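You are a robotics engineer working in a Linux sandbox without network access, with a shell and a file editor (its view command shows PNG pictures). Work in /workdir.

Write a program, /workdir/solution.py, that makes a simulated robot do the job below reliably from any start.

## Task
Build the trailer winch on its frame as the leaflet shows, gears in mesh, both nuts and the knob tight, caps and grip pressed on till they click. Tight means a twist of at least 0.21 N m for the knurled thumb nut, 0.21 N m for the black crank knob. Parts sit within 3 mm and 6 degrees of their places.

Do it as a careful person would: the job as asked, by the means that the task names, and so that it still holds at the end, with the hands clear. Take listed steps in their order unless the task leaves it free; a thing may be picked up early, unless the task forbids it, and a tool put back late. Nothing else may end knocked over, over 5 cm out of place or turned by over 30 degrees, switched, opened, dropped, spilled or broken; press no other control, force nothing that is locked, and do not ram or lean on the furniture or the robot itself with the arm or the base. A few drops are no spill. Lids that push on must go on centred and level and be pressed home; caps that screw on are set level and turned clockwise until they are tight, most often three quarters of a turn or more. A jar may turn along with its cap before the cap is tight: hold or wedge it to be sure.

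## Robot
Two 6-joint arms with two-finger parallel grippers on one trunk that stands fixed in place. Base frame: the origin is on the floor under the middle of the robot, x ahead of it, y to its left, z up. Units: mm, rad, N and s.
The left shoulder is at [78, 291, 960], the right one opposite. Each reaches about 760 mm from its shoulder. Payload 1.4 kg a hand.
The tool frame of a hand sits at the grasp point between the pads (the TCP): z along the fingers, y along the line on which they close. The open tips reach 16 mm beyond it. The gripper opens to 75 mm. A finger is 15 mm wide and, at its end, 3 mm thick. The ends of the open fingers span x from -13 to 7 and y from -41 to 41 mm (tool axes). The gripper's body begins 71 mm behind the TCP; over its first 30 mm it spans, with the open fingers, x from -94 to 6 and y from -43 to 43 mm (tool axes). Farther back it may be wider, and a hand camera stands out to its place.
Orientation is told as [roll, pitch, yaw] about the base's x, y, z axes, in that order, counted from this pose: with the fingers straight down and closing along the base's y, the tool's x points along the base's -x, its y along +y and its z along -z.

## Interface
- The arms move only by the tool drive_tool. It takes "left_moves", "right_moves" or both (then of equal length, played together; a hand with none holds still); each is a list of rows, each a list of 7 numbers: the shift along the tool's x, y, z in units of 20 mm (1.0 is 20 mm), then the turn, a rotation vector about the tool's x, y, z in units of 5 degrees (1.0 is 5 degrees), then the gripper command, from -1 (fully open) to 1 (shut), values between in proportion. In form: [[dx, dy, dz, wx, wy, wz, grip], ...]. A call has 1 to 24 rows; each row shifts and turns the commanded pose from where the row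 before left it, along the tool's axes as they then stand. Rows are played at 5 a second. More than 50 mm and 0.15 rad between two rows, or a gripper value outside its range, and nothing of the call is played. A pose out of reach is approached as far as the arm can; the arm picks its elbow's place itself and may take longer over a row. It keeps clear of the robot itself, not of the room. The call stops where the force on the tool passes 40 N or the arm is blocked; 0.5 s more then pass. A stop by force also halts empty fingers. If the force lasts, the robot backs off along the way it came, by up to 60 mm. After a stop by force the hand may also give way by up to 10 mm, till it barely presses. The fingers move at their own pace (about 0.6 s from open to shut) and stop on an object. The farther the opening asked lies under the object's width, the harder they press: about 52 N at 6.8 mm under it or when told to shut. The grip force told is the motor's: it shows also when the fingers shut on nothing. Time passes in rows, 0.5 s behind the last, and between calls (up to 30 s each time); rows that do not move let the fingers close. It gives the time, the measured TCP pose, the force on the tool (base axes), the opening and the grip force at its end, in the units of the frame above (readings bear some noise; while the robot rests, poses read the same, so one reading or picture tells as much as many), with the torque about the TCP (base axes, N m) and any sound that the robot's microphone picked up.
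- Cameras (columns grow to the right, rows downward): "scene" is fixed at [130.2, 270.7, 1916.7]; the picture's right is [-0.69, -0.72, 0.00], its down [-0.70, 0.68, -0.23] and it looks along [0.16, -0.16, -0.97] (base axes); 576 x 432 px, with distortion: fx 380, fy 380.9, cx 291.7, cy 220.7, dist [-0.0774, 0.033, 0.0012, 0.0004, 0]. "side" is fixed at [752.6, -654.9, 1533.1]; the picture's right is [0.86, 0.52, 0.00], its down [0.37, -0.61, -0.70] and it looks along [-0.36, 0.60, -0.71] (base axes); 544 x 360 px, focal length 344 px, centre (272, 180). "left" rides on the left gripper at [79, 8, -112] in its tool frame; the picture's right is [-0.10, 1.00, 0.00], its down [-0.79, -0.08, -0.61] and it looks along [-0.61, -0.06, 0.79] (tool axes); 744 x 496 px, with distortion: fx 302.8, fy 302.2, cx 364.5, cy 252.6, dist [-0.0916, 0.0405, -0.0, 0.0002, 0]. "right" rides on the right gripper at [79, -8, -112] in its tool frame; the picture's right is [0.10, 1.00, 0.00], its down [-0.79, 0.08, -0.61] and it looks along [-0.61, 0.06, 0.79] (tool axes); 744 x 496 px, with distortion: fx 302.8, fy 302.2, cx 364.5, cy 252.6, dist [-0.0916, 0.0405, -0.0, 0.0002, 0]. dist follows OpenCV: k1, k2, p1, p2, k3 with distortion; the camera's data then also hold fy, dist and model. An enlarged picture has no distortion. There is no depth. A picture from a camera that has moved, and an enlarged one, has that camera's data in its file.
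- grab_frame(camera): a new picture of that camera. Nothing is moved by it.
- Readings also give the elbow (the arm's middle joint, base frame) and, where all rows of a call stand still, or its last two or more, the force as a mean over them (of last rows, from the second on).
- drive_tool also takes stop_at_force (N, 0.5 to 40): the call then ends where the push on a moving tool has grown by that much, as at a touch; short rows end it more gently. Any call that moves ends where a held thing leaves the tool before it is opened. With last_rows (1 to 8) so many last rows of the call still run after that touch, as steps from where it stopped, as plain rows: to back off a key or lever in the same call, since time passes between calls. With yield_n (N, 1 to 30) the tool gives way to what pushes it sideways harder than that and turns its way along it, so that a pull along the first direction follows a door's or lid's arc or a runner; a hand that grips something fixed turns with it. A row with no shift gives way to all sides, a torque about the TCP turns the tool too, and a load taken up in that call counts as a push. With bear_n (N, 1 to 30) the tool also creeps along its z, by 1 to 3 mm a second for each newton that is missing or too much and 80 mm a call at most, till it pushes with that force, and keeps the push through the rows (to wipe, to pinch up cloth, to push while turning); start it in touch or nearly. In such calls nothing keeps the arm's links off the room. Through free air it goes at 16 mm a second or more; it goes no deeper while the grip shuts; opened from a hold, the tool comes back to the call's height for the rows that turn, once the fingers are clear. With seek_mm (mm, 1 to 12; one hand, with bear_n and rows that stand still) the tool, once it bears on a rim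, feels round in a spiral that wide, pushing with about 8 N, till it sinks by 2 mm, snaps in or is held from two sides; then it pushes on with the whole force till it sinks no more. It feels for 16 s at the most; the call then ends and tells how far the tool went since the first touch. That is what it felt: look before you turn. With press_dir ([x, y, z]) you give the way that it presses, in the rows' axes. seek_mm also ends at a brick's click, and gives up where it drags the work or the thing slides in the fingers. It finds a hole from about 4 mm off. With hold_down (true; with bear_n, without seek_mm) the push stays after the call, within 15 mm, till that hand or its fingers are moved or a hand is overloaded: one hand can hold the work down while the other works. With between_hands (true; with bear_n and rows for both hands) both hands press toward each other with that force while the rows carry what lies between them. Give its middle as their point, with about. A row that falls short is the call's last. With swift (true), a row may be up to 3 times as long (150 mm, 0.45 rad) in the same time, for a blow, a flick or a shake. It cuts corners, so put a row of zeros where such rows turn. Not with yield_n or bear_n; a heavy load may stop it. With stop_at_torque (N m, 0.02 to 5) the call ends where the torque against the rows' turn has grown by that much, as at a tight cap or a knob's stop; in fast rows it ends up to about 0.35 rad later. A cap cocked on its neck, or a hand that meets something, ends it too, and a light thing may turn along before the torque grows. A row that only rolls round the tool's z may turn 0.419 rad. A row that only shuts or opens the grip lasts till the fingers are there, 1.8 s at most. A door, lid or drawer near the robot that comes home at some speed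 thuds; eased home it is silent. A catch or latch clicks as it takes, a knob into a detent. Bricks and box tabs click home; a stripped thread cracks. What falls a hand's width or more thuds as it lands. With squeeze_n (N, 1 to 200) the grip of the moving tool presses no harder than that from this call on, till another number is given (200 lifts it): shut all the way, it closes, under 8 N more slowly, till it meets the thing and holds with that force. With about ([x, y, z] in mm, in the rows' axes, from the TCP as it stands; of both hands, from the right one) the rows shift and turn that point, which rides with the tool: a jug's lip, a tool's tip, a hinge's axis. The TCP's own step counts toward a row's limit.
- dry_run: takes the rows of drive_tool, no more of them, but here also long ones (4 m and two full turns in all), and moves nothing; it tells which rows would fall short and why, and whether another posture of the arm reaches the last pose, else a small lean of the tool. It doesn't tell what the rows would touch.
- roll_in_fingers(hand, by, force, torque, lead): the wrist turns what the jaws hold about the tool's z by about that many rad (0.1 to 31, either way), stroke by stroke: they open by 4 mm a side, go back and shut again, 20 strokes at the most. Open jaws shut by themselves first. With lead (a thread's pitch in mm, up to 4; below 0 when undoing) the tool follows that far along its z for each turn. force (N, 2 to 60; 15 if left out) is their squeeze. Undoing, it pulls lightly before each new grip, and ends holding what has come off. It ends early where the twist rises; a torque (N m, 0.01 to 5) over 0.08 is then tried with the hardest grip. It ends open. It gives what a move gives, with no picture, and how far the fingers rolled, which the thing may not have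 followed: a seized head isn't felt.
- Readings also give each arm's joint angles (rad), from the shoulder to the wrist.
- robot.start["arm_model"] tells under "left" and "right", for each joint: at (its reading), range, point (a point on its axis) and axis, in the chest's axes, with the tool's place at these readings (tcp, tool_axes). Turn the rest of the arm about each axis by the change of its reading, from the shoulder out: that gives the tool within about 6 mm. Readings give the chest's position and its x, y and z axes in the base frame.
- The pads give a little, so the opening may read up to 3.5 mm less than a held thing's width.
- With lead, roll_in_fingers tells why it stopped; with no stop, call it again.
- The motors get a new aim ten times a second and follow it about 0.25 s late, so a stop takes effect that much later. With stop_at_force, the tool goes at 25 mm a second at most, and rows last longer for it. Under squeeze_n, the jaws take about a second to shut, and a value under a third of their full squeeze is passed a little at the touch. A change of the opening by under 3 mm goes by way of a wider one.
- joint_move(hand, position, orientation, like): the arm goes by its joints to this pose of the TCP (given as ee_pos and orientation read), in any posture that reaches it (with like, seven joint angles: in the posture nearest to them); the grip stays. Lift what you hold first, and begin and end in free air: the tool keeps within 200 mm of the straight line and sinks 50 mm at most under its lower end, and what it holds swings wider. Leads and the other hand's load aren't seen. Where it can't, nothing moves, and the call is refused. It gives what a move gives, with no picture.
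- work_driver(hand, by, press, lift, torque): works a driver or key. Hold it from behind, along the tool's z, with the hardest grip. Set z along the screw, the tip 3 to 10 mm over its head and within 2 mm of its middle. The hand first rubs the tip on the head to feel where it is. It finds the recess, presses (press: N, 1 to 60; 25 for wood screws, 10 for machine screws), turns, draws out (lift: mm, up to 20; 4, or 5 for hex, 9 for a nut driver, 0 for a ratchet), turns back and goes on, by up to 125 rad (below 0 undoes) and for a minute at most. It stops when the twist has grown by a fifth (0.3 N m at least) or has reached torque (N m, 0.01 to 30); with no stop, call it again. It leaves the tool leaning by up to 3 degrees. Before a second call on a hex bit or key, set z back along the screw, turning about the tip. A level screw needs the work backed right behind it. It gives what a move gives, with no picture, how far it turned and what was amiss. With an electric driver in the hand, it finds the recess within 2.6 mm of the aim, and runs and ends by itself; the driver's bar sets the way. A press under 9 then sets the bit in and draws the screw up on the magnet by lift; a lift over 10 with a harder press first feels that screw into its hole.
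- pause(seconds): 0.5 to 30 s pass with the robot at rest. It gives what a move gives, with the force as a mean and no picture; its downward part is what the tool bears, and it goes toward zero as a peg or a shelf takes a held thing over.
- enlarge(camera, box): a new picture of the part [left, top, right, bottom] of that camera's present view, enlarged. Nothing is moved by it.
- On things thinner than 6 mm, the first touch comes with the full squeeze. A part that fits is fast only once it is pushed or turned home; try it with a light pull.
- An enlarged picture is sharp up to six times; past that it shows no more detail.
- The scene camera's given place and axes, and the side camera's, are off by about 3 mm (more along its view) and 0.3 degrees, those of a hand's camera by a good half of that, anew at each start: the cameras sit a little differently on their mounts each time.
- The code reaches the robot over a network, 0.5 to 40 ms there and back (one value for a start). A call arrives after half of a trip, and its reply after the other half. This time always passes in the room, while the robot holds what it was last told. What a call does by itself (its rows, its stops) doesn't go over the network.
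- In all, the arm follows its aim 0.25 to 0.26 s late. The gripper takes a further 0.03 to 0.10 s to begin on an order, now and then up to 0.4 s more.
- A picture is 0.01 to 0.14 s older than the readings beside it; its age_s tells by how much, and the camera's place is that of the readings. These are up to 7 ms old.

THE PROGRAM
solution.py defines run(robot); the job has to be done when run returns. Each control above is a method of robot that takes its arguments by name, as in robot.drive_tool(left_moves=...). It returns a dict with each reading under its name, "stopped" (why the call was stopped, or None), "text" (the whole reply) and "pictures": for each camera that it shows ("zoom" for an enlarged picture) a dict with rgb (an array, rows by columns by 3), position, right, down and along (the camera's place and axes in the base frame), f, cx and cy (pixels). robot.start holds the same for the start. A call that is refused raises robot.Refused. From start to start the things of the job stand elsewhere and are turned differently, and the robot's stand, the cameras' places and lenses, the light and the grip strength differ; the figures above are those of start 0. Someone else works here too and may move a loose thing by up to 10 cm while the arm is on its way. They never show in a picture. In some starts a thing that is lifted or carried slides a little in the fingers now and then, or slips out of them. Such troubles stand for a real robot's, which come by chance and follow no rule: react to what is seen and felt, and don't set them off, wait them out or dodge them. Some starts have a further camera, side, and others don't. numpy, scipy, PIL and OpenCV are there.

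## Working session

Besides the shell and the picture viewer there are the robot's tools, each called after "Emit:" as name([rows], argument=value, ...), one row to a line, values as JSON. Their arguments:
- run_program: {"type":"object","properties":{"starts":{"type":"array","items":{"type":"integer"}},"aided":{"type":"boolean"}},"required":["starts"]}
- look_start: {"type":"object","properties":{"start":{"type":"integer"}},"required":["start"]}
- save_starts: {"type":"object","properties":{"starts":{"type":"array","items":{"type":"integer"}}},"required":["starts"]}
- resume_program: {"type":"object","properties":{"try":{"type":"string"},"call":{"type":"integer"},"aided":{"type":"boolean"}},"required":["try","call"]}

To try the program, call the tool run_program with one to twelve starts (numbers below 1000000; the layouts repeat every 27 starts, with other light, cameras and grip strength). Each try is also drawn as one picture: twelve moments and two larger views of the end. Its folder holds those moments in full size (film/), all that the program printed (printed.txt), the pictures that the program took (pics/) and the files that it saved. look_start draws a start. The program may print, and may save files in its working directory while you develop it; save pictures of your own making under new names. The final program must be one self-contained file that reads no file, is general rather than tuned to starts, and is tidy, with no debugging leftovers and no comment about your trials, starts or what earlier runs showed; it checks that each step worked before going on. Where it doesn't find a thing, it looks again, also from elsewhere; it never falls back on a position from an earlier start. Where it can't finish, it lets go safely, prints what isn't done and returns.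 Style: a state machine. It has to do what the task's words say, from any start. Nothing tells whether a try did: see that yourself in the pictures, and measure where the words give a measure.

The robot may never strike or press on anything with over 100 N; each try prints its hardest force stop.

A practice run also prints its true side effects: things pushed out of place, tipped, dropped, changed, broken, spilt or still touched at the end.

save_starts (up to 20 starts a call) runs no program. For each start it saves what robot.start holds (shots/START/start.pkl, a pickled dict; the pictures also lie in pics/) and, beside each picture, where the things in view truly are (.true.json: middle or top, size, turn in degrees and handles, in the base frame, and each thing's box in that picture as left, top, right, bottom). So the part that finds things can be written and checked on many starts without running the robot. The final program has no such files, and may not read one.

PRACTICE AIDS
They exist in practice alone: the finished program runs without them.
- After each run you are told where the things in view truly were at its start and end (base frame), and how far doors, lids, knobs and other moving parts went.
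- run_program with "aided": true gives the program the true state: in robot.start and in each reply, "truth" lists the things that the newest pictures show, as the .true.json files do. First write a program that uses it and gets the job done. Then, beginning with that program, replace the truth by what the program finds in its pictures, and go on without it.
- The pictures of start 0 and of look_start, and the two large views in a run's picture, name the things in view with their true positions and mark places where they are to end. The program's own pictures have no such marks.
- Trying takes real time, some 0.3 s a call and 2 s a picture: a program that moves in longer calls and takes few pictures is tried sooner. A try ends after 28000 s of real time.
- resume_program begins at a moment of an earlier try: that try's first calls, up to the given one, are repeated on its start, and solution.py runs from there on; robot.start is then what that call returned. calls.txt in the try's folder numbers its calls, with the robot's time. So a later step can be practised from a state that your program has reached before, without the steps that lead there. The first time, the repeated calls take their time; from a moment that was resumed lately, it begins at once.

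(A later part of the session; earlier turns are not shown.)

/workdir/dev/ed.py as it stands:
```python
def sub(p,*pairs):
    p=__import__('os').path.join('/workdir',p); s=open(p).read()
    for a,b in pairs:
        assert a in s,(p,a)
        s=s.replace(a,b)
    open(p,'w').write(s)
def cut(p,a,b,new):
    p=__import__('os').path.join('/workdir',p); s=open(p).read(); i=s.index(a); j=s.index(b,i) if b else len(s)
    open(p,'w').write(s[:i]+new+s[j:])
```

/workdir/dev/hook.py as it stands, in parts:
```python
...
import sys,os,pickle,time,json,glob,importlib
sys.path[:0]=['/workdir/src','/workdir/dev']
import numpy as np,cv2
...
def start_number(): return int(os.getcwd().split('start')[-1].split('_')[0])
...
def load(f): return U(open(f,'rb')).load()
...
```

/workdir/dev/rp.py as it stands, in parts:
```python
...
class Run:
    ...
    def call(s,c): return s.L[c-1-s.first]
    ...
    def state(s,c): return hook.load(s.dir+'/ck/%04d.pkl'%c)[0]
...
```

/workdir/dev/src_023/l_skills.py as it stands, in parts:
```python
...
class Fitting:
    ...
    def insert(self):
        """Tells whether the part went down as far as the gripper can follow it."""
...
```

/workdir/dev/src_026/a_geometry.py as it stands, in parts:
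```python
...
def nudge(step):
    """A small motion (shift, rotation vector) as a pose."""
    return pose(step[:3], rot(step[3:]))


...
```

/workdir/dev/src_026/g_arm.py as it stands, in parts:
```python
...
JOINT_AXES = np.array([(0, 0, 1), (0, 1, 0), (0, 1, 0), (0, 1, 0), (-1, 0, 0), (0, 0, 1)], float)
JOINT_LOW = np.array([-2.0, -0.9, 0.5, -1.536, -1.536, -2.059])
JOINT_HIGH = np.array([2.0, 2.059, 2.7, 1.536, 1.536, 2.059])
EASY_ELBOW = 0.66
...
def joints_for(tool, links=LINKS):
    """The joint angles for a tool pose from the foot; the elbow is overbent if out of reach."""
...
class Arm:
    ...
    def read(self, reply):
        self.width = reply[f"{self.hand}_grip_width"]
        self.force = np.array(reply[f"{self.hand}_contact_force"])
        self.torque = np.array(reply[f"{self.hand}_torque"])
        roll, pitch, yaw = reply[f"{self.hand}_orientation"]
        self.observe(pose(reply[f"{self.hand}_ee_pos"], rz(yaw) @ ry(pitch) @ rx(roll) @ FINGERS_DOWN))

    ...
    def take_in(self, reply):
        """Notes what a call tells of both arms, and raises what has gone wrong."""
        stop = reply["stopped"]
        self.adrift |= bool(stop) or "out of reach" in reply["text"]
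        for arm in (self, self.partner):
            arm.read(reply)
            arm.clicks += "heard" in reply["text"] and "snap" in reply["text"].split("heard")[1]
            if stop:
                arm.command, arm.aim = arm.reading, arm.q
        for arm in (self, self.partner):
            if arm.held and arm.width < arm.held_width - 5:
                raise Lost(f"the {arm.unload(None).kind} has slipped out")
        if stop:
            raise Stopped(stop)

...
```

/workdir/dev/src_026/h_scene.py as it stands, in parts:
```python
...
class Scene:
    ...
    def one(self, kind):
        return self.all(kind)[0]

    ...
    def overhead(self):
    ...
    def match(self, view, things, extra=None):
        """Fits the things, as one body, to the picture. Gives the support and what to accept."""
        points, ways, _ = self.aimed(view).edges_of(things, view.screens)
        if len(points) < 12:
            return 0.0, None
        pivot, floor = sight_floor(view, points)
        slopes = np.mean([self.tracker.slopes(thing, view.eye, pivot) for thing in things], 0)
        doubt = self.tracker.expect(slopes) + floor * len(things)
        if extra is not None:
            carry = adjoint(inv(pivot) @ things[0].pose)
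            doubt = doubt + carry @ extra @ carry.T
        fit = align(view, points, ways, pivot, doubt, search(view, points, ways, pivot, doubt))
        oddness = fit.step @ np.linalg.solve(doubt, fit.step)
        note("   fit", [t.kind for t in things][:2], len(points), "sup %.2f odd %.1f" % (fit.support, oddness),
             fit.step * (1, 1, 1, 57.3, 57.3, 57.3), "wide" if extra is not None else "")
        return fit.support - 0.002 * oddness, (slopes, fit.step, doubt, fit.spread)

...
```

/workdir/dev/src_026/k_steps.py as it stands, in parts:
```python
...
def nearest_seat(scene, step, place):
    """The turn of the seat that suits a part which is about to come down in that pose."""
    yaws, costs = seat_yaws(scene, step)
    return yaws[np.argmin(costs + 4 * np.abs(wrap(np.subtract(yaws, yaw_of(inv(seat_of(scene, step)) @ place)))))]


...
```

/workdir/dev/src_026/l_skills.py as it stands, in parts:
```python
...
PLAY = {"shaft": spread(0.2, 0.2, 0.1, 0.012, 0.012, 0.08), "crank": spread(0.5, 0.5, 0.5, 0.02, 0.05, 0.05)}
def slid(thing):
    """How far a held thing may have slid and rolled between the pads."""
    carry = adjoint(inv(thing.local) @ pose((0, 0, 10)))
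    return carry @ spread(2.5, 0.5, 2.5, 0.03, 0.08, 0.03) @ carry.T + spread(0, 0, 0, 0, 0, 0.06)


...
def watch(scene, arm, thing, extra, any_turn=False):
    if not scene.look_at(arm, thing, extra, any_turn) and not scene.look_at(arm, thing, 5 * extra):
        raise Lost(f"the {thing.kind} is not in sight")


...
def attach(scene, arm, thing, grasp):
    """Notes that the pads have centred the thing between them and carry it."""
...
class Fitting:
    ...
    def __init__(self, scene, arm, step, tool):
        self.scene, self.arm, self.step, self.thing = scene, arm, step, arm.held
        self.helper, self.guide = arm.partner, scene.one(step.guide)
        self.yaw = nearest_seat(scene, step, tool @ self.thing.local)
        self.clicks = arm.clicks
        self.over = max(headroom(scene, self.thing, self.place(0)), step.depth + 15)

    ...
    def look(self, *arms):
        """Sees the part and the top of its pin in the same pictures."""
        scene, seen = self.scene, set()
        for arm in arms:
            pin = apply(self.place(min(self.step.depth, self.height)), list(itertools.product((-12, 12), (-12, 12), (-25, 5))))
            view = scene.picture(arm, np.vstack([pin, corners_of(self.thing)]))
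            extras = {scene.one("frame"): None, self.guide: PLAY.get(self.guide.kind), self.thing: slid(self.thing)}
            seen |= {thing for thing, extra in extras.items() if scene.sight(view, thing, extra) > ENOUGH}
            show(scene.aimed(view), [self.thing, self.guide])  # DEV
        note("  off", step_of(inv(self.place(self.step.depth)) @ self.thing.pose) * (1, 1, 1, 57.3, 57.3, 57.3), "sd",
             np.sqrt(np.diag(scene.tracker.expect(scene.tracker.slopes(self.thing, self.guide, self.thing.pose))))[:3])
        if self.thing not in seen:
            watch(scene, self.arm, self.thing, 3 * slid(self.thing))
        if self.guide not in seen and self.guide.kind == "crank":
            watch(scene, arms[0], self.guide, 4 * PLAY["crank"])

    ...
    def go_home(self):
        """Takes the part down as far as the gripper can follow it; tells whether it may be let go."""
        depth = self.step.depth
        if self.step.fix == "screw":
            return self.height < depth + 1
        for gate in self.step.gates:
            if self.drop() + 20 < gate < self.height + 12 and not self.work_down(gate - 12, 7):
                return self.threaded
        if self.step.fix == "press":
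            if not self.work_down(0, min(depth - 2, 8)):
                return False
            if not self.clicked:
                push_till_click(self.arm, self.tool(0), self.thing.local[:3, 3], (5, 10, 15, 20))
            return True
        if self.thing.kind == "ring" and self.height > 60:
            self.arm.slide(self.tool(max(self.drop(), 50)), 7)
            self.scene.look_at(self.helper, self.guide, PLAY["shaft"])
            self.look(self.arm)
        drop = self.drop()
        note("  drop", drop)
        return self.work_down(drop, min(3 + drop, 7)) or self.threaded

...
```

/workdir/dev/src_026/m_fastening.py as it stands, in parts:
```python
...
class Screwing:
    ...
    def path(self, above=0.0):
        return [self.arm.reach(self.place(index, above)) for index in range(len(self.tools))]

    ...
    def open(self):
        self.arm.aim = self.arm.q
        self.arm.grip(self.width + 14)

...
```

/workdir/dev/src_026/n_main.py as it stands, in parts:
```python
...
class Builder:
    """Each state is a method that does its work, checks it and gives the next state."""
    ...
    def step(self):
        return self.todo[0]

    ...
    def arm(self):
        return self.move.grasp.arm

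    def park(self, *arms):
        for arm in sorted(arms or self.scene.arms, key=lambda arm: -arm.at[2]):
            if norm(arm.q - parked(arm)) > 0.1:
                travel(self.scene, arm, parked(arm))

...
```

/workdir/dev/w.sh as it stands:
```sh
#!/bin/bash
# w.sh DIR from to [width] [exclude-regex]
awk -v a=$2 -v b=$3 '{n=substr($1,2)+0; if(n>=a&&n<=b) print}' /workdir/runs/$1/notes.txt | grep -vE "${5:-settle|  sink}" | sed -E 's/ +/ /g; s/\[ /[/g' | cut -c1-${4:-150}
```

```bash
cd /workdir; dev/w.sh 026_start16 975 1003 260 "TRUTH|find"; cat src/i_routes.py; cd dev; cat q3.py; python3 - <<'EOF'
from rp import *
r=Run('026_start16')
for c in range(990,1003):
    n,k,x=r.call(c); print(c,n,[(a,len(b)) for a,b in k.items() if 'moves' in a],x.get('right_ee_pos'),x.get('right_joint angles'))
EOF
```

```text
[975 1721] missing []
[975 1721] CHECKPOINT choose crank
[975 1721] CHECKPOINT examine crank
[975 1721] route right [-3. -3. -6. -10. -13. -15. -17. -17. -17. -16.]
[976 1721] vantage right moves 1.18
[980 1732] fit ['crank'] 803 sup 0.50 odd 1.2 [1.21 -0.12 -0.85 0.1 0.08 0.09] 
[980 1732] fit ['crank'] 803 sup 0.50 odd 0.1 [1.21 -0.12 -0.86 0.11 0.08 0.09] wide
[980 1732] CHECKPOINT fetch crank
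[980 1732] plan crank take 0.0 put 0.4 direct 0.5
[980 1732] -> right tilt 20 cost 0.5 True heading 26 -90 [311.93 -381.53 740.01] [467.82 26.03 858.41]
[980 1732] route right [24.]
[983 1738] fit ['crank'] 384 sup 0.60 odd 26.3 [-0.33 -3.6 -0.16 0.09 -0.11 0.2 ] 
[983 1738] fit ['crank'] 384 sup 0.60 odd 3.7 [-0.3 -4.02 0.66 -0.32 -0.01 0.22] wide
[986 1742] fit ['crank'] 281 sup 0.57 odd 4.7 [-0.02 -0.92 -0.04 -0.18 -0.02 0.11] 
[986 1742] fit ['crank'] 281 sup 0.58 odd 1.6 [-0.01 -1.17 0.36 -0.22 -0. 0.12] wide
[986 1742] settle [2.4 0.1 -0.2 24.7 -3.1 4.5] miss 7.1 dz 2.8 [-2. 8. -10. 6. 2. -1.]
[987 1745] settle [4.4 -2.7 1.6 1.1 -5.5 1.4] miss 1.0 dz 1.1 [0. 6. -9. 6. 0. -1.]
[988 1746] sink 6.1 left 1.4
[989 1747] sink 6.1 left 0.0
[989 1747] take err [0.42 1.1 0.12]
[990 1749] width 21.6 of 23 [0.52 0.88 -0.16]
[993 1751] fit ['crank'] 238 sup 0.53 odd 3.9 [-0.47 0.65 0.09 -1.17 -0.21 -0.29] 
[993 1751] fit ['crank'] 238 sup 0.54 odd 0.4 [-0.47 0.65 -0.39 -1.68 -0.4 -0.29] wide
[993 1751] CHECKPOINT fit crank
[993 1751] route right [1. 6. 10. 12. 14. 40.]
[994 1754] REPLY right hand out of reach, approached as far as the arm can: row 7 (row 7: joint 4 at its end (1 is at the shoulder); short by 9.0 mm and 0.0 rad)
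[995 1756] route left [16. 16. 16. 16. 16. 16. 16. 16. 16. 16.]
[996 1756] vantage left moves 1.17
[1001 1765] fit ['frame'] 484 sup 0.49 odd 3.9 [-0.61 -2.12 -0.02 0.06 -0.06 0.04] 
[1001 1765] fit ['shaft'] 37 sup 0.26 odd 1.8 [-0.05 -0.73 0.42 -0.8 0.75 -0.67] 
[1001 1765] fit ['shaft'] 37 sup 0.27 odd 1.9 [-0.1 -0.82 0.57 -0.89 1.14 -0.8 ] wide
[1001 1765] fit ['crank'] 232 sup 0.53 odd 0.6 [-0.05 -0.08 0.02 -0.39 0.01 0.01] 
[1001 1765] fit ['crank'] 232 sup 0.54 odd 0.9 [0.16 -0.11 -0.27 -0.71 -1.8 -0.23] wide
[1001 1765] off [405.51 -182.31 9.23 1.3 -3.07 113.23] sd [8.3 9.07 2.05]
[1002 1769] REPLY right hand out of reach, approached as far as the arm can: row 12 (row 12: joint 6 at its end (1 is at the shoulder); short by 19.0 mm and 0.105 rad)
from h_scene import *


# ------------------------------------------------------ clearance and routes

def skin(shape, stride):
    """Points all over a shape's solids."""
    def ticks(low, high):
        return np.linspace(low, high, int((high - low) / stride) + 2)

    points = []
    for box in shape.boxes:
        grid = np.array(list(itertools.product(*map(ticks, box[:3], box[3:]))))
        points.append(grid[np.any((grid == box[:3]) | (grid == box[3:]), 1)])
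    for x, y, radius, foot, top in shape.rods:
        rim = polar(radius, ticks(0, 2 * np.pi * radius) / radius, (x, y))
        points.append([(*p, z) for p in rim for z in ticks(foot, top)])
    return np.vstack(points)


def finger_skin():
    points = []
    for z in (16, 12, 8, 3, -3, -10, -17, -25, -33, -42, -52, -66):
        back, thick = (np.interp(-z, -FINGER[:, 0], FINGER[:, k]) for k in (1, 2))
        for x in np.linspace(back, 7, int((7 - back) / 7) + 3):
            points += [(x, y, z) for y in np.linspace(0, thick, 2 + int(thick / 8) * (x in (back, 7)))]
    return np.array(points)


FINGER_SKIN = finger_skin()
PALM_SKIN = skin(SHAPES["palm"], 11)
# The joint that each ball rides on (6 is the tool), its centre there, and its radius.
ARM_BALLS = np.array([
    *((1, 0, 0, z, 52) for z in range(60, 241, 60)),
    *((2, 0, 0, z, 52) for z in range(0, 251, 50)), (3, -66, 0, 80, 38), (5, 0, 0, 0, 42),
    (5, 0, 0, 50, 40), *((6, x, y, -72, 26) for x in (-78, -12) for y in (-46, 0, 46)),
    (6, 86, 0, -123, 30), (6, 40, 0, -115, 26), *((6, x, y, z, 22) for x, z in ((-22, -30), (0, 0))
                                                  for y in (-28, 28))])
ARMS_APART = 15.0
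PARKED = np.array([1.5, 0.05, 1.68, 1.4, 0, 0])


@functools.cache
def part_skin(kind):
    return skin(SHAPES[kind], 8)


def gripper_skin(width):
    finger = FINGER_SKIN + (0, width / 2, 0)
    return np.vstack([finger, finger * (1, -1, 1), PALM_SKIN])


def clearance(points, things, horizon=40.0):
    """The least distance between the points and the things, if it is under the horizon."""
    least = horizon
    for thing in things:
        local = apply(inv(thing.pose), points)
        low, high = thing.shape.bounds
        reach = max(least, 0)
        near = local[np.all((local > low - reach) & (local < high + reach), 1)]
        if len(near):
            least = min(least, thing.shape.distance(near).min())
    return least


def balls(frames):
    """Balls, as centre and radius, that hold the forearm, the wrist and the gripper."""
    joints = frames[ARM_BALLS[:, 0]]
    centres = np.einsum("nij,nj->ni", joints[:, :3, :3], ARM_BALLS[:, 1:4]) + joints[:, :3, 3]
    return np.c_[centres, ARM_BALLS[:, 4]]


def gap_between(a, b):
    return (cdist(a[:, :3], b[:, :3]) - a[:, 3:] - b[:, 3]).min()


def swept(arm, path):
    """The balls that the arm fills on its way: truly, and, far aside, as the robot reckons."""
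    aside = raised(arm.foot, 5000)
    return np.vstack([balls(frames) for q in path for frames in (arm.frames(q), aside @ chain(q))])


def partner_balls(arm):
    other = arm.partner
    out = swept(other, [other.q])
    if other.held:
        load = apply(other.held.pose, part_skin(other.held.kind))[::5]
        out = np.vstack([out, np.c_[load, np.zeros(len(load))]])
    return out


def column(arm, tool, height):
    """The joints along the way straight up from a pose."""
    count = int(height / 25) + 1
    path = [arm.solve_near(raised(tool, height * k / count), EASY_ELBOW) for k in range(1, count + 1)]
    return [q for q in path if q is not None] if height else []


def sweep(a, b):
    """Joint angles from one posture to another, in rows that start and end gently."""
    frames = [chain(q)[-1] for q in np.linspace(a, b, 5)]
    steps = np.array([step_of(inv(p) @ q) for p, q in itertools.pairwise(frames)])
    count = int(4 * max(norm(steps[:, :3]).max() / 38, norm(steps[:, 3:]).max() / 0.13)) + 1
    shares = (np.arange(count + 1) + 0.5).clip(max=count) / count
    return list(a + (b - a) * shares[:, None])


def plan_route(scene, arm, goal):
    """A way up, across and down to these joint angles."""
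    cloud = gripper_skin(max(arm.width, arm.opening))[::3]
    if arm.held:
        cloud = np.vstack([cloud, apply(arm.held.local, part_skin(arm.held.kind))])
    things = scene.obstacles(arm.held)
    start, end = arm.pose, arm.frames(goal)[-1]

    def room(q):
        points = apply(arm.frames(q)[-1], cloud)
        return min(clearance(points, things), points[:, 2].min() - BENCH_Z)

    choices = []
    for level in (0, *range(810, 1100, 35)):
        up = [arm.q, *column(arm, start, max(level - start[2, 3], 0))]
        down = [goal, *column(arm, end, max(level - end[2, 3], 0))]
        across = sweep(up[-1], down[-1])
        checked = np.linspace(up[-1], down[-1], 2 * len(across))
        wanted = min(22.0, 4 + norm(start[:3, 3] - end[:3, 3]) / 4 + 100 * norm(goal - arm.q))
        choices.append((min(map(room, checked)), up[1:] + across + down[-2::-1]))
        if choices[-1][0] >= wanted:
            break
    note("  route", arm.hand, np.round([c[0] for c in choices]))
    return max(choices, key=lambda choice: choice[0])[1]


def parked(arm):
    return PARKED * (arm.side, 1, 1, 1, 1, 1)


def make_way(scene, arm, keep_off):
    """Draws the arm back toward its parking place until it is clear of these balls."""
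    if gap_between(swept(arm, [arm.q]), keep_off) > ARMS_APART:
        return
    other = partner_balls(arm)
    away = unit((arm.at - arm.partner.at) * (1, 1, 0))
    if gap_between(swept(arm, plan_route(scene, arm, parked(arm))), other) < 5:
        arm.slide(shifted(arm.pose, 50 * away + 30 * UP), 25)
    path = plan_route(scene, arm, parked(arm))
    clear = [gap_between(swept(arm, [q]), keep_off) > ARMS_APART + 20 for q in path[:-1]] + [True]
    note("  make way", arm.hand, clear.index(True) + 1, "of", len(path))
    arm.follow(path[:clear.index(True) + 1])


def travel(scene, arm, goal, then=()):
    """Takes the arm to these joint angles; the other one makes way for that and for what follows."""
    arm.anchor()
    path = plan_route(scene, arm, goal)
    make_way(scene, arm.partner, swept(arm, [*path, *then]))
    arm.follow(path)
from rp import *
np.set_printoptions(precision=3)
r=Run(sys.argv[1]); h=sys.argv[2]; c0=int(sys.argv[3]); b=r.state(c0); arm=b.scene.arms[h=='right']; P=arm.command
for c in range(c0+1,int(sys.argv[4])+1):
    n,k,o=r.call(c)
    rows=k.get(h+'_moves',[]) if n=='drive_tool' else []
    for i,row in enumerate(rows):
        P=P@nudge(np.array(row[:6])*np.repeat([20,5*DEG],3))
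        if i>=len(rows)-9: print('   ',joints_for(inv(arm.foot)@P),P[:3,3].round())
    if h+'_ee_pos' in o: arm.read(o); print(c,n,o['time_s'],arm.q,o[h+'_ee_pos'],o[h+'_contact_force'],'true',arm.at.round())
990 drive_tool [('right_moves', 2)] [369.2, -354.0, 756.8] [-0.017, 0.874, 0.0, 1.625, 0.946, 1.737, -0.504]
991 drive_tool [('right_moves', 6)] [368.7, -354.7, 780.9] [-0.019, 0.82, 0.0, 1.616, 1.014, 1.738, -0.506]
992 pause [] [368.8, -354.7, 780.9] [-0.019, 0.82, 0.0, 1.616, 1.014, 1.738, -0.506]
993 grab_frame [] None None
994 drive_tool [('right_moves', 24)] [352.1, -350.8, 942.8] [-0.009, 0.511, 0.0, 1.44, 1.494, 1.737, -0.497]
995 drive_tool [('right_moves', 4)] [345.8, -352.3, 913.4] [-0.016, 0.511, 0.0, 1.559, 1.368, 1.747, -0.445]
996 dry_run [('left_moves', 13)] None None
997 drive_tool [('left_moves', 24)] [345.5, -352.6, 913.1] [-0.017, 0.511, 0.0, 1.559, 1.368, 1.747, -0.445]
998 drive_tool [('left_moves', 3)] [345.5, -352.6, 913.1] [-0.017, 0.511, 0.0, 1.559, 1.368, 1.747, -0.445]
999 pause [] [345.5, -352.6, 913.0] [-0.017, 0.511, 0.0, 1.559, 1.368, 1.747, -0.445]
1000 pause [] [345.4, -352.6, 913.0] [-0.017, 0.511, 0.0, 1.559, 1.368, 1.747, -0.445]
1001 grab_frame [] None None
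1002 drive_tool [('right_moves', 24)] [637.7, -338.3, 915.6] [0.099, 1.157, 0.0, 0.429, 1.351, 1.93, -2.044]
```

```bash
cd /workdir; grep -h -c REPLY runs/026_*/notes.txt; grep REPLY runs/026_*/notes.txt runs/023_*/notes.txt | grep -v 026_start16 | sed 's/approached as far as the arm can//' | cut -c6-200 | head -20; cd dev; python3 - <<'EOF'
from rp import *
np.set_printoptions(precision=3)
r=Run('026_start16'); b=r.state(993); arm=b.scene.arms[1]; P=arm.command
print(arm.q,r.call(992)[2]['right_joint angles'])
for c in(994,995):
  for row in r.call(c)[1]['right_moves'][:10]:
    P=P@nudge(np.array(row[:6])*np.repeat([20,5*DEG],3)); print(joints_for(inv(arm.foot)@P),P[:3,3].round(1))
  arm.read(r.call(c)[2]); print('read',arm.q,arm.reading[:3,3]); print(r.call(c)[2]['text'][:900])
s=pickle.load(open('/workdir/shots/16/start.pkl','rb')); print(s['arm_model']['right'])
EOF
```

```text
6
2
5
6
7
6
13
7
026_start10/notes.txt:[394 635]   REPLY heard: snap
026_start10/notes.txt:[679 1190]   REPLY stopped in row 11 (left hand): the torque grew by the amount asked; the commanded pose is now the measured one
026_start10/notes.txt:[838 1543]   REPLY stopped in row 10 (right hand): the torque grew by the amount asked; the commanded pose is now the measured one
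026_start10/notes.txt:[907 1630]   REPLY heard: snap
026_start10/notes.txt:[1160 2158]   REPLY stopped in row 8 (left hand): the torque grew by the amount asked; the commanded pose is now the measured one
026_start10/notes.txt:[1257 2287]   REPLY heard: snap
026_start11/notes.txt:[397 616]   REPLY heard: snap
026_start11/notes.txt:[1521 2205]   REPLY heard: snap
026_start12/notes.txt:[344 525]   REPLY heard: snap
026_start12/notes.txt:[634 1087]   REPLY stopped in row 11 (left hand): the torque grew by the amount asked; the commanded pose is now the measured one
026_start12/notes.txt:[787 1429]   REPLY stopped in row 15 (left hand): the torque grew by the amount asked; the commanded pose is now the measured one
026_start12/notes.txt:[851 1514]   REPLY heard: snap
026_start12/notes.txt:[1406 2396]   REPLY heard: snap
026_start13/notes.txt:[402 623]   REPLY heard: snap
026_start13/notes.txt:[678 1148]   REPLY stopped in row 14 (left hand): the torque grew by the amount asked; the commanded pose is now the measured one
026_start13/notes.txt:[847 1522]   REPLY stopped in row 11 (right hand): the torque grew by the amount asked; the commanded pose is now the measured one
026_start13/notes.txt:[910 1610]   REPLY heard: snap
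026_start13/notes.txt:[1106 2061]   REPLY stopped in row 17 (left hand): the torque grew by the amount asked; the commanded pose is now the measured one
026_start13/notes.txt:[1166 2153]   REPLY heard: snap
026_start14/notes.txt:[92 149]   REPLY stopped in row 9 (left hand): the held thing left the tool; the commanded pose is now the measured one
[-0.019  0.819  1.618  1.015 -0.167 -0.505] [-0.019, 0.82, 0.0, 1.616, 1.014, 1.738, -0.506]
[-0.019  0.739  1.597  1.116 -0.18  -0.504] [ 367.2 -356.5  817.9]
[-0.019  0.692  1.571  1.188 -0.18  -0.504] [ 366.6 -356.5  842. ]
[-0.019  0.652  1.536  1.263 -0.18  -0.504] [ 365.9 -356.4  866. ]
[-0.019  0.618  1.492  1.341 -0.18  -0.504] [ 365.1 -356.3  890.1]
[-0.018  0.59   1.438  1.423 -0.18  -0.504] [ 364.4 -356.3  914.1]
[-0.018  0.57   1.374  1.507 -0.18  -0.503] [ 363.6 -356.2  938. ]
[-0.002  0.458  1.474  1.536 -0.166 -0.486] [ 335.1 -348.3  956.7]
[ 0.01   0.488  1.444  1.515 -0.15  -0.415] [ 345.3 -339.5  949.9]
[ 0.034  0.498  1.428  1.493 -0.117 -0.273] [ 351.8 -321.4  946. ]
[ 0.057  0.508  1.411  1.471 -0.084 -0.13 ] [ 358.7 -302.7  942.3]
read [-0.009  0.512  1.437  1.494 -0.167 -0.498] [ 352.1 -350.8  942.8]
time_s: 1754.3
left_ee_pos: [76.2, 545.5, 1002.8]
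left_orientation: [0.002, -0.014, 1.501]
left_contact_force: [0.0, -1.1, -0.3]
left_torque: [0.02, -0.01, -0.02]
left_grip_width: 74.9
left_grip_force: 0.0
left_joint angles: [-1.503, 0.058, 0.0, 1.674, 1.396, 1.573, -0.002]
left_elbow: [63.3, 333.6, 1221.6]
right_ee_pos: [352.1, -350.8, 942.8]
right_orientation: [0.003, 0.344, 0.515]
right_contact_force: [4.0, 0.4, -2.0]
right_torque: [-0.02, 0.0, 0.03]
right_grip_width: 21.6
right_grip_force: 28.3
right_joint angles: [-0.009, 0.511, 0.0, 1.44, 1.494, 1.737, -0.497]
right_elbow: [210.8, -298.6, 1188.3]
right hand out of reach, approached as far as the arm can: row 7 (row 7: joint 4 at its end (1 is at the shoulder); short by 9.0 mm and 0.0 rad)
right joints allow a turn about the tool's z of: [0.524, -1.571]
chest position: [0.1, 0.0, 959.9]
chest axes: [[1.0, 0.0, 0.0], [0.0, 1.0, 0.0],
[ 0.056  0.491  1.44   1.479 -0.082 -0.074] [ 349.6 -300.6  943.4]
[ 0.047  0.517  1.484  1.399 -0.104 -0.076] [ 355.4 -306.7  921.9]
[ 0.043  0.541  1.512  1.347 -0.105 -0.08 ] [ 358.  -308.2  906.1]
[ 0.043  0.541  1.512  1.347 -0.105 -0.08 ] [ 358.  -308.2  906.1]
read [-0.016  0.511  1.558  1.369 -0.175 -0.446] [ 345.8 -352.3  913.4]
time_s: 1755.7
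left_ee_pos: [76.2, 545.5, 1002.8]
left_orientation: [0.004, -0.014, 1.501]
left_contact_force: [0.1, 0.4, 0.2]
left_torque: [0.0, -0.05, -0.01]
left_grip_width: 74.9
left_grip_force: 0.1
left_joint angles: [-1.503, 0.058, 0.0, 1.674, 1.396, 1.573, -0.002]
left_elbow: [63.3, 333.6, 1221.6]
right_ee_pos: [345.8, -352.3, 913.4]
right_orientation: [-0.026, 0.342, 0.452]
right_contact_force: [-0.9, -0.9, -2.0]
right_torque: [0.03, 0.05, -0.01]
right_grip_width: 21.6
right_grip_force: 28.3
right_joint angles: [-0.016, 0.511, 0.0, 1.559, 1.368, 1.747, -0.445]
right_elbow: [212.0, -302.6, 1190.0]
right joints allow a turn about the tool's z of: [2.618, -1.571]
chest position: [0.1, 0.0, 959.9]
chest axes: [[1.0, 0.0, 0.0], [0.0, 1.0, 0.0], [0.0, 0.0, 1.0]]
{'at': [0.45937, 0.12881, 0.0, 1.58982, 1.41284, 1.55736, 0.45361], 'range': [[-2.58309, 3.01942], [-1.53589, 2.05949], [0.0, 0.0], [0.03491, 3.05433], [-1.53589, 1.53589], [0.03491, 3.10669], [-2.05949, 2.05949]], 'point': [[60.0, -300.0, -40.9], [77.9, -291.1, 0.0], [77.9, -291.1, 0.0], [108.3, -276.1, 261.8], [333.4, -164.7, 285.1], [369.5, -146.9, 211.5], [334.2, -163.8, 175.8]], 'axis': [[0.0, 0.0, 1.0], [-0.4434, 0.8963, 0.0], [0.0, 0.0, 0.0], [-0.4434, 0.8963, 0.0], [-0.4434, 0.8963, 0.0], [-0.8963, -0.4434, -0.0102], [0.0032, 0.0165, -0.9999]], 'slides': [False, False, False, False, False, False, False], 'tcp': [290.6, -161.9, 44.7], 'tool_axes': [[-1.0, -0.0057, -0.0033], [-0.0058, 0.9998, 0.0165], [0.0032, 0.0165, -0.9999]]}
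```

```bash
cd /workdir; cat > /tmp/e4.py <<'EOF'
import sys; sys.path.insert(0,'/workdir/dev')
from ed import *
sub('src/g_arm.py',('-1.536, -1.536, -2.059]','-1.49, -1.49, -2.015]'),('2.0, 2.059, 2.7, 1.536, 1.536, 2.059]','2.0, 2.015, 2.7, 1.49, 1.49, 2.015]'),
('''        stop = reply["stopped"]
        self.adrift |= bool(stop) or "out of reach" in reply["text"]
''','''        stop = reply["stopped"] or "out of reach" * ("out of reach" in reply["text"])
        self.adrift |= bool(stop)
'''),('''            if stop:
                arm.command''','''            if reply["stopped"] or stop and arm is self:
                arm.command'''))
sub('src/h_scene.py',('fit.support - 0.002 * oddness,','fit.support - 0.002 * oddness * max(1, 120 / len(points)),'))
sub('src/l_skills.py',('''            extras = {scene.one("frame"): None, self.guide: PLAY.get(self.guide.kind), self.thing: slid(self.thing)}
''','''            extras = {scene.one("frame"): None, self.landmark: PLAY.get(self.landmark.kind), self.thing: slid(self.thing)}
'''),
('''        self.yaw = nearest_seat(''','''        self.landmark = scene.one("crank") if step.kind == "knob" else self.guide
        self.yaw = nearest_seat('''),
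('''        if self.guide not in seen and self.guide.kind == "crank":
            watch(scene, arms[0], self.guide, 4 * PLAY["crank"])''','''        if self.guide not in seen and self.guide.kind == "crank":
            watch(scene, arms[0], self.guide, 4 * PLAY["crank"])'''),
('return self.height < depth + 1','return self.height < depth - 1.5'))
EOF
python3 /tmp/e4.py; grep -h -A12 "nudged" runs/026_start1[03458]/notes.txt | grep " off " -B3 | grep -A3 -E "fit \['(nut|knob)" | grep " off " | awk '{print $0}' | sed -E 's/ +/ /g' | cut -c1-50
cat > dev/drv3.py <<'EOF'
import sys; sys.path.insert(0,'/workdir/dev')
import hook,pickle
from n_main import *
def run(robot):
    robot=hook.attach(robot); b=Builder(robot); b.park(); m=b.scene.overhead(); T={}
    for n,k,r in robot.log:
        for g in r.get('truth') or []: T[g['name'],tuple(g['centre'])]=g
    m.rgb=cv2.imencode('.png',m.rgb.round().clip(0,255).astype(np.uint8))[1]
    pickle.dump((m,list(T.values())),open(f'/workdir/dev/maps/{hook.start_number()}.pkl','wb'))
EOF
mkdir -p dev/maps; cp dev/drv3.py solution.py; df -h /workdir | tail -1; du -sh runs
```

```text
[592 950] off [ 0.67 -0.81 -3.54 -0.34 0.07 -0.29]
[744 1277] off [ 0.64 -0.39 -3.59 0.1 -0.05 0.03] 
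[1020 1800] off [-1. 2.84 0.09 -1.83 -0.35 -0.44] 
[1035 1816] off [-0.74 -0.75 -3.14 -0.13 0.16 0.18
[591 918] off [ 0.27 0.42 -3.27 0.1 0.1 0.02] sd [
[752 1260] off [ 0.48 0.47 -3.94 0.09 0.06 0.16] s
[632 927] off [-0.38 -0.8 -3.45 0.05 -0.01 -0.07] 
[783 1258] off [ 0.55 -0.37 -3.07 -0.25 -0.03 -0.1
[588 893] off [ 0.69 -0.52 -3.36 -0.03 0.11 0.08] 
[751 1245] off [-0.11 -0.53 -3.23 0.15 0. 0.25] sd
[628 1024] off [ 0.11 -0.25 -3.54 -0.05 -0.06 0.05
[777 1366] off [ 0.27 -0.81 -3.39 -0.21 -0.09 -0.1
/dev/vda        252G   24G   59G  29% /
20G	runs
```

```bash
cd /workdir; python3 - <<'EOF'
import sys; sys.path.insert(0,'/workdir/dev')
from ed import *
sub('src/l_skills.py',('''            extras = {scene.one("frame"): None, self.landmark: PLAY.get(self.landmark.kind), self.thing: slid(self.thing)}
''','''            extras = {scene.one("frame"): None, self.guide: None,
                      self.wobbly: PLAY.get(self.wobbly.kind), self.thing: slid(self.thing)}
'''),('self.landmark =','self.wobbly ='))
EOF
rm -rf runs/0[01]*/pics runs/02[0-2]*/pics runs/0[01]*/ck runs/02[0-2]*/ck; du -sh runs
```

```text
17G	runs
```

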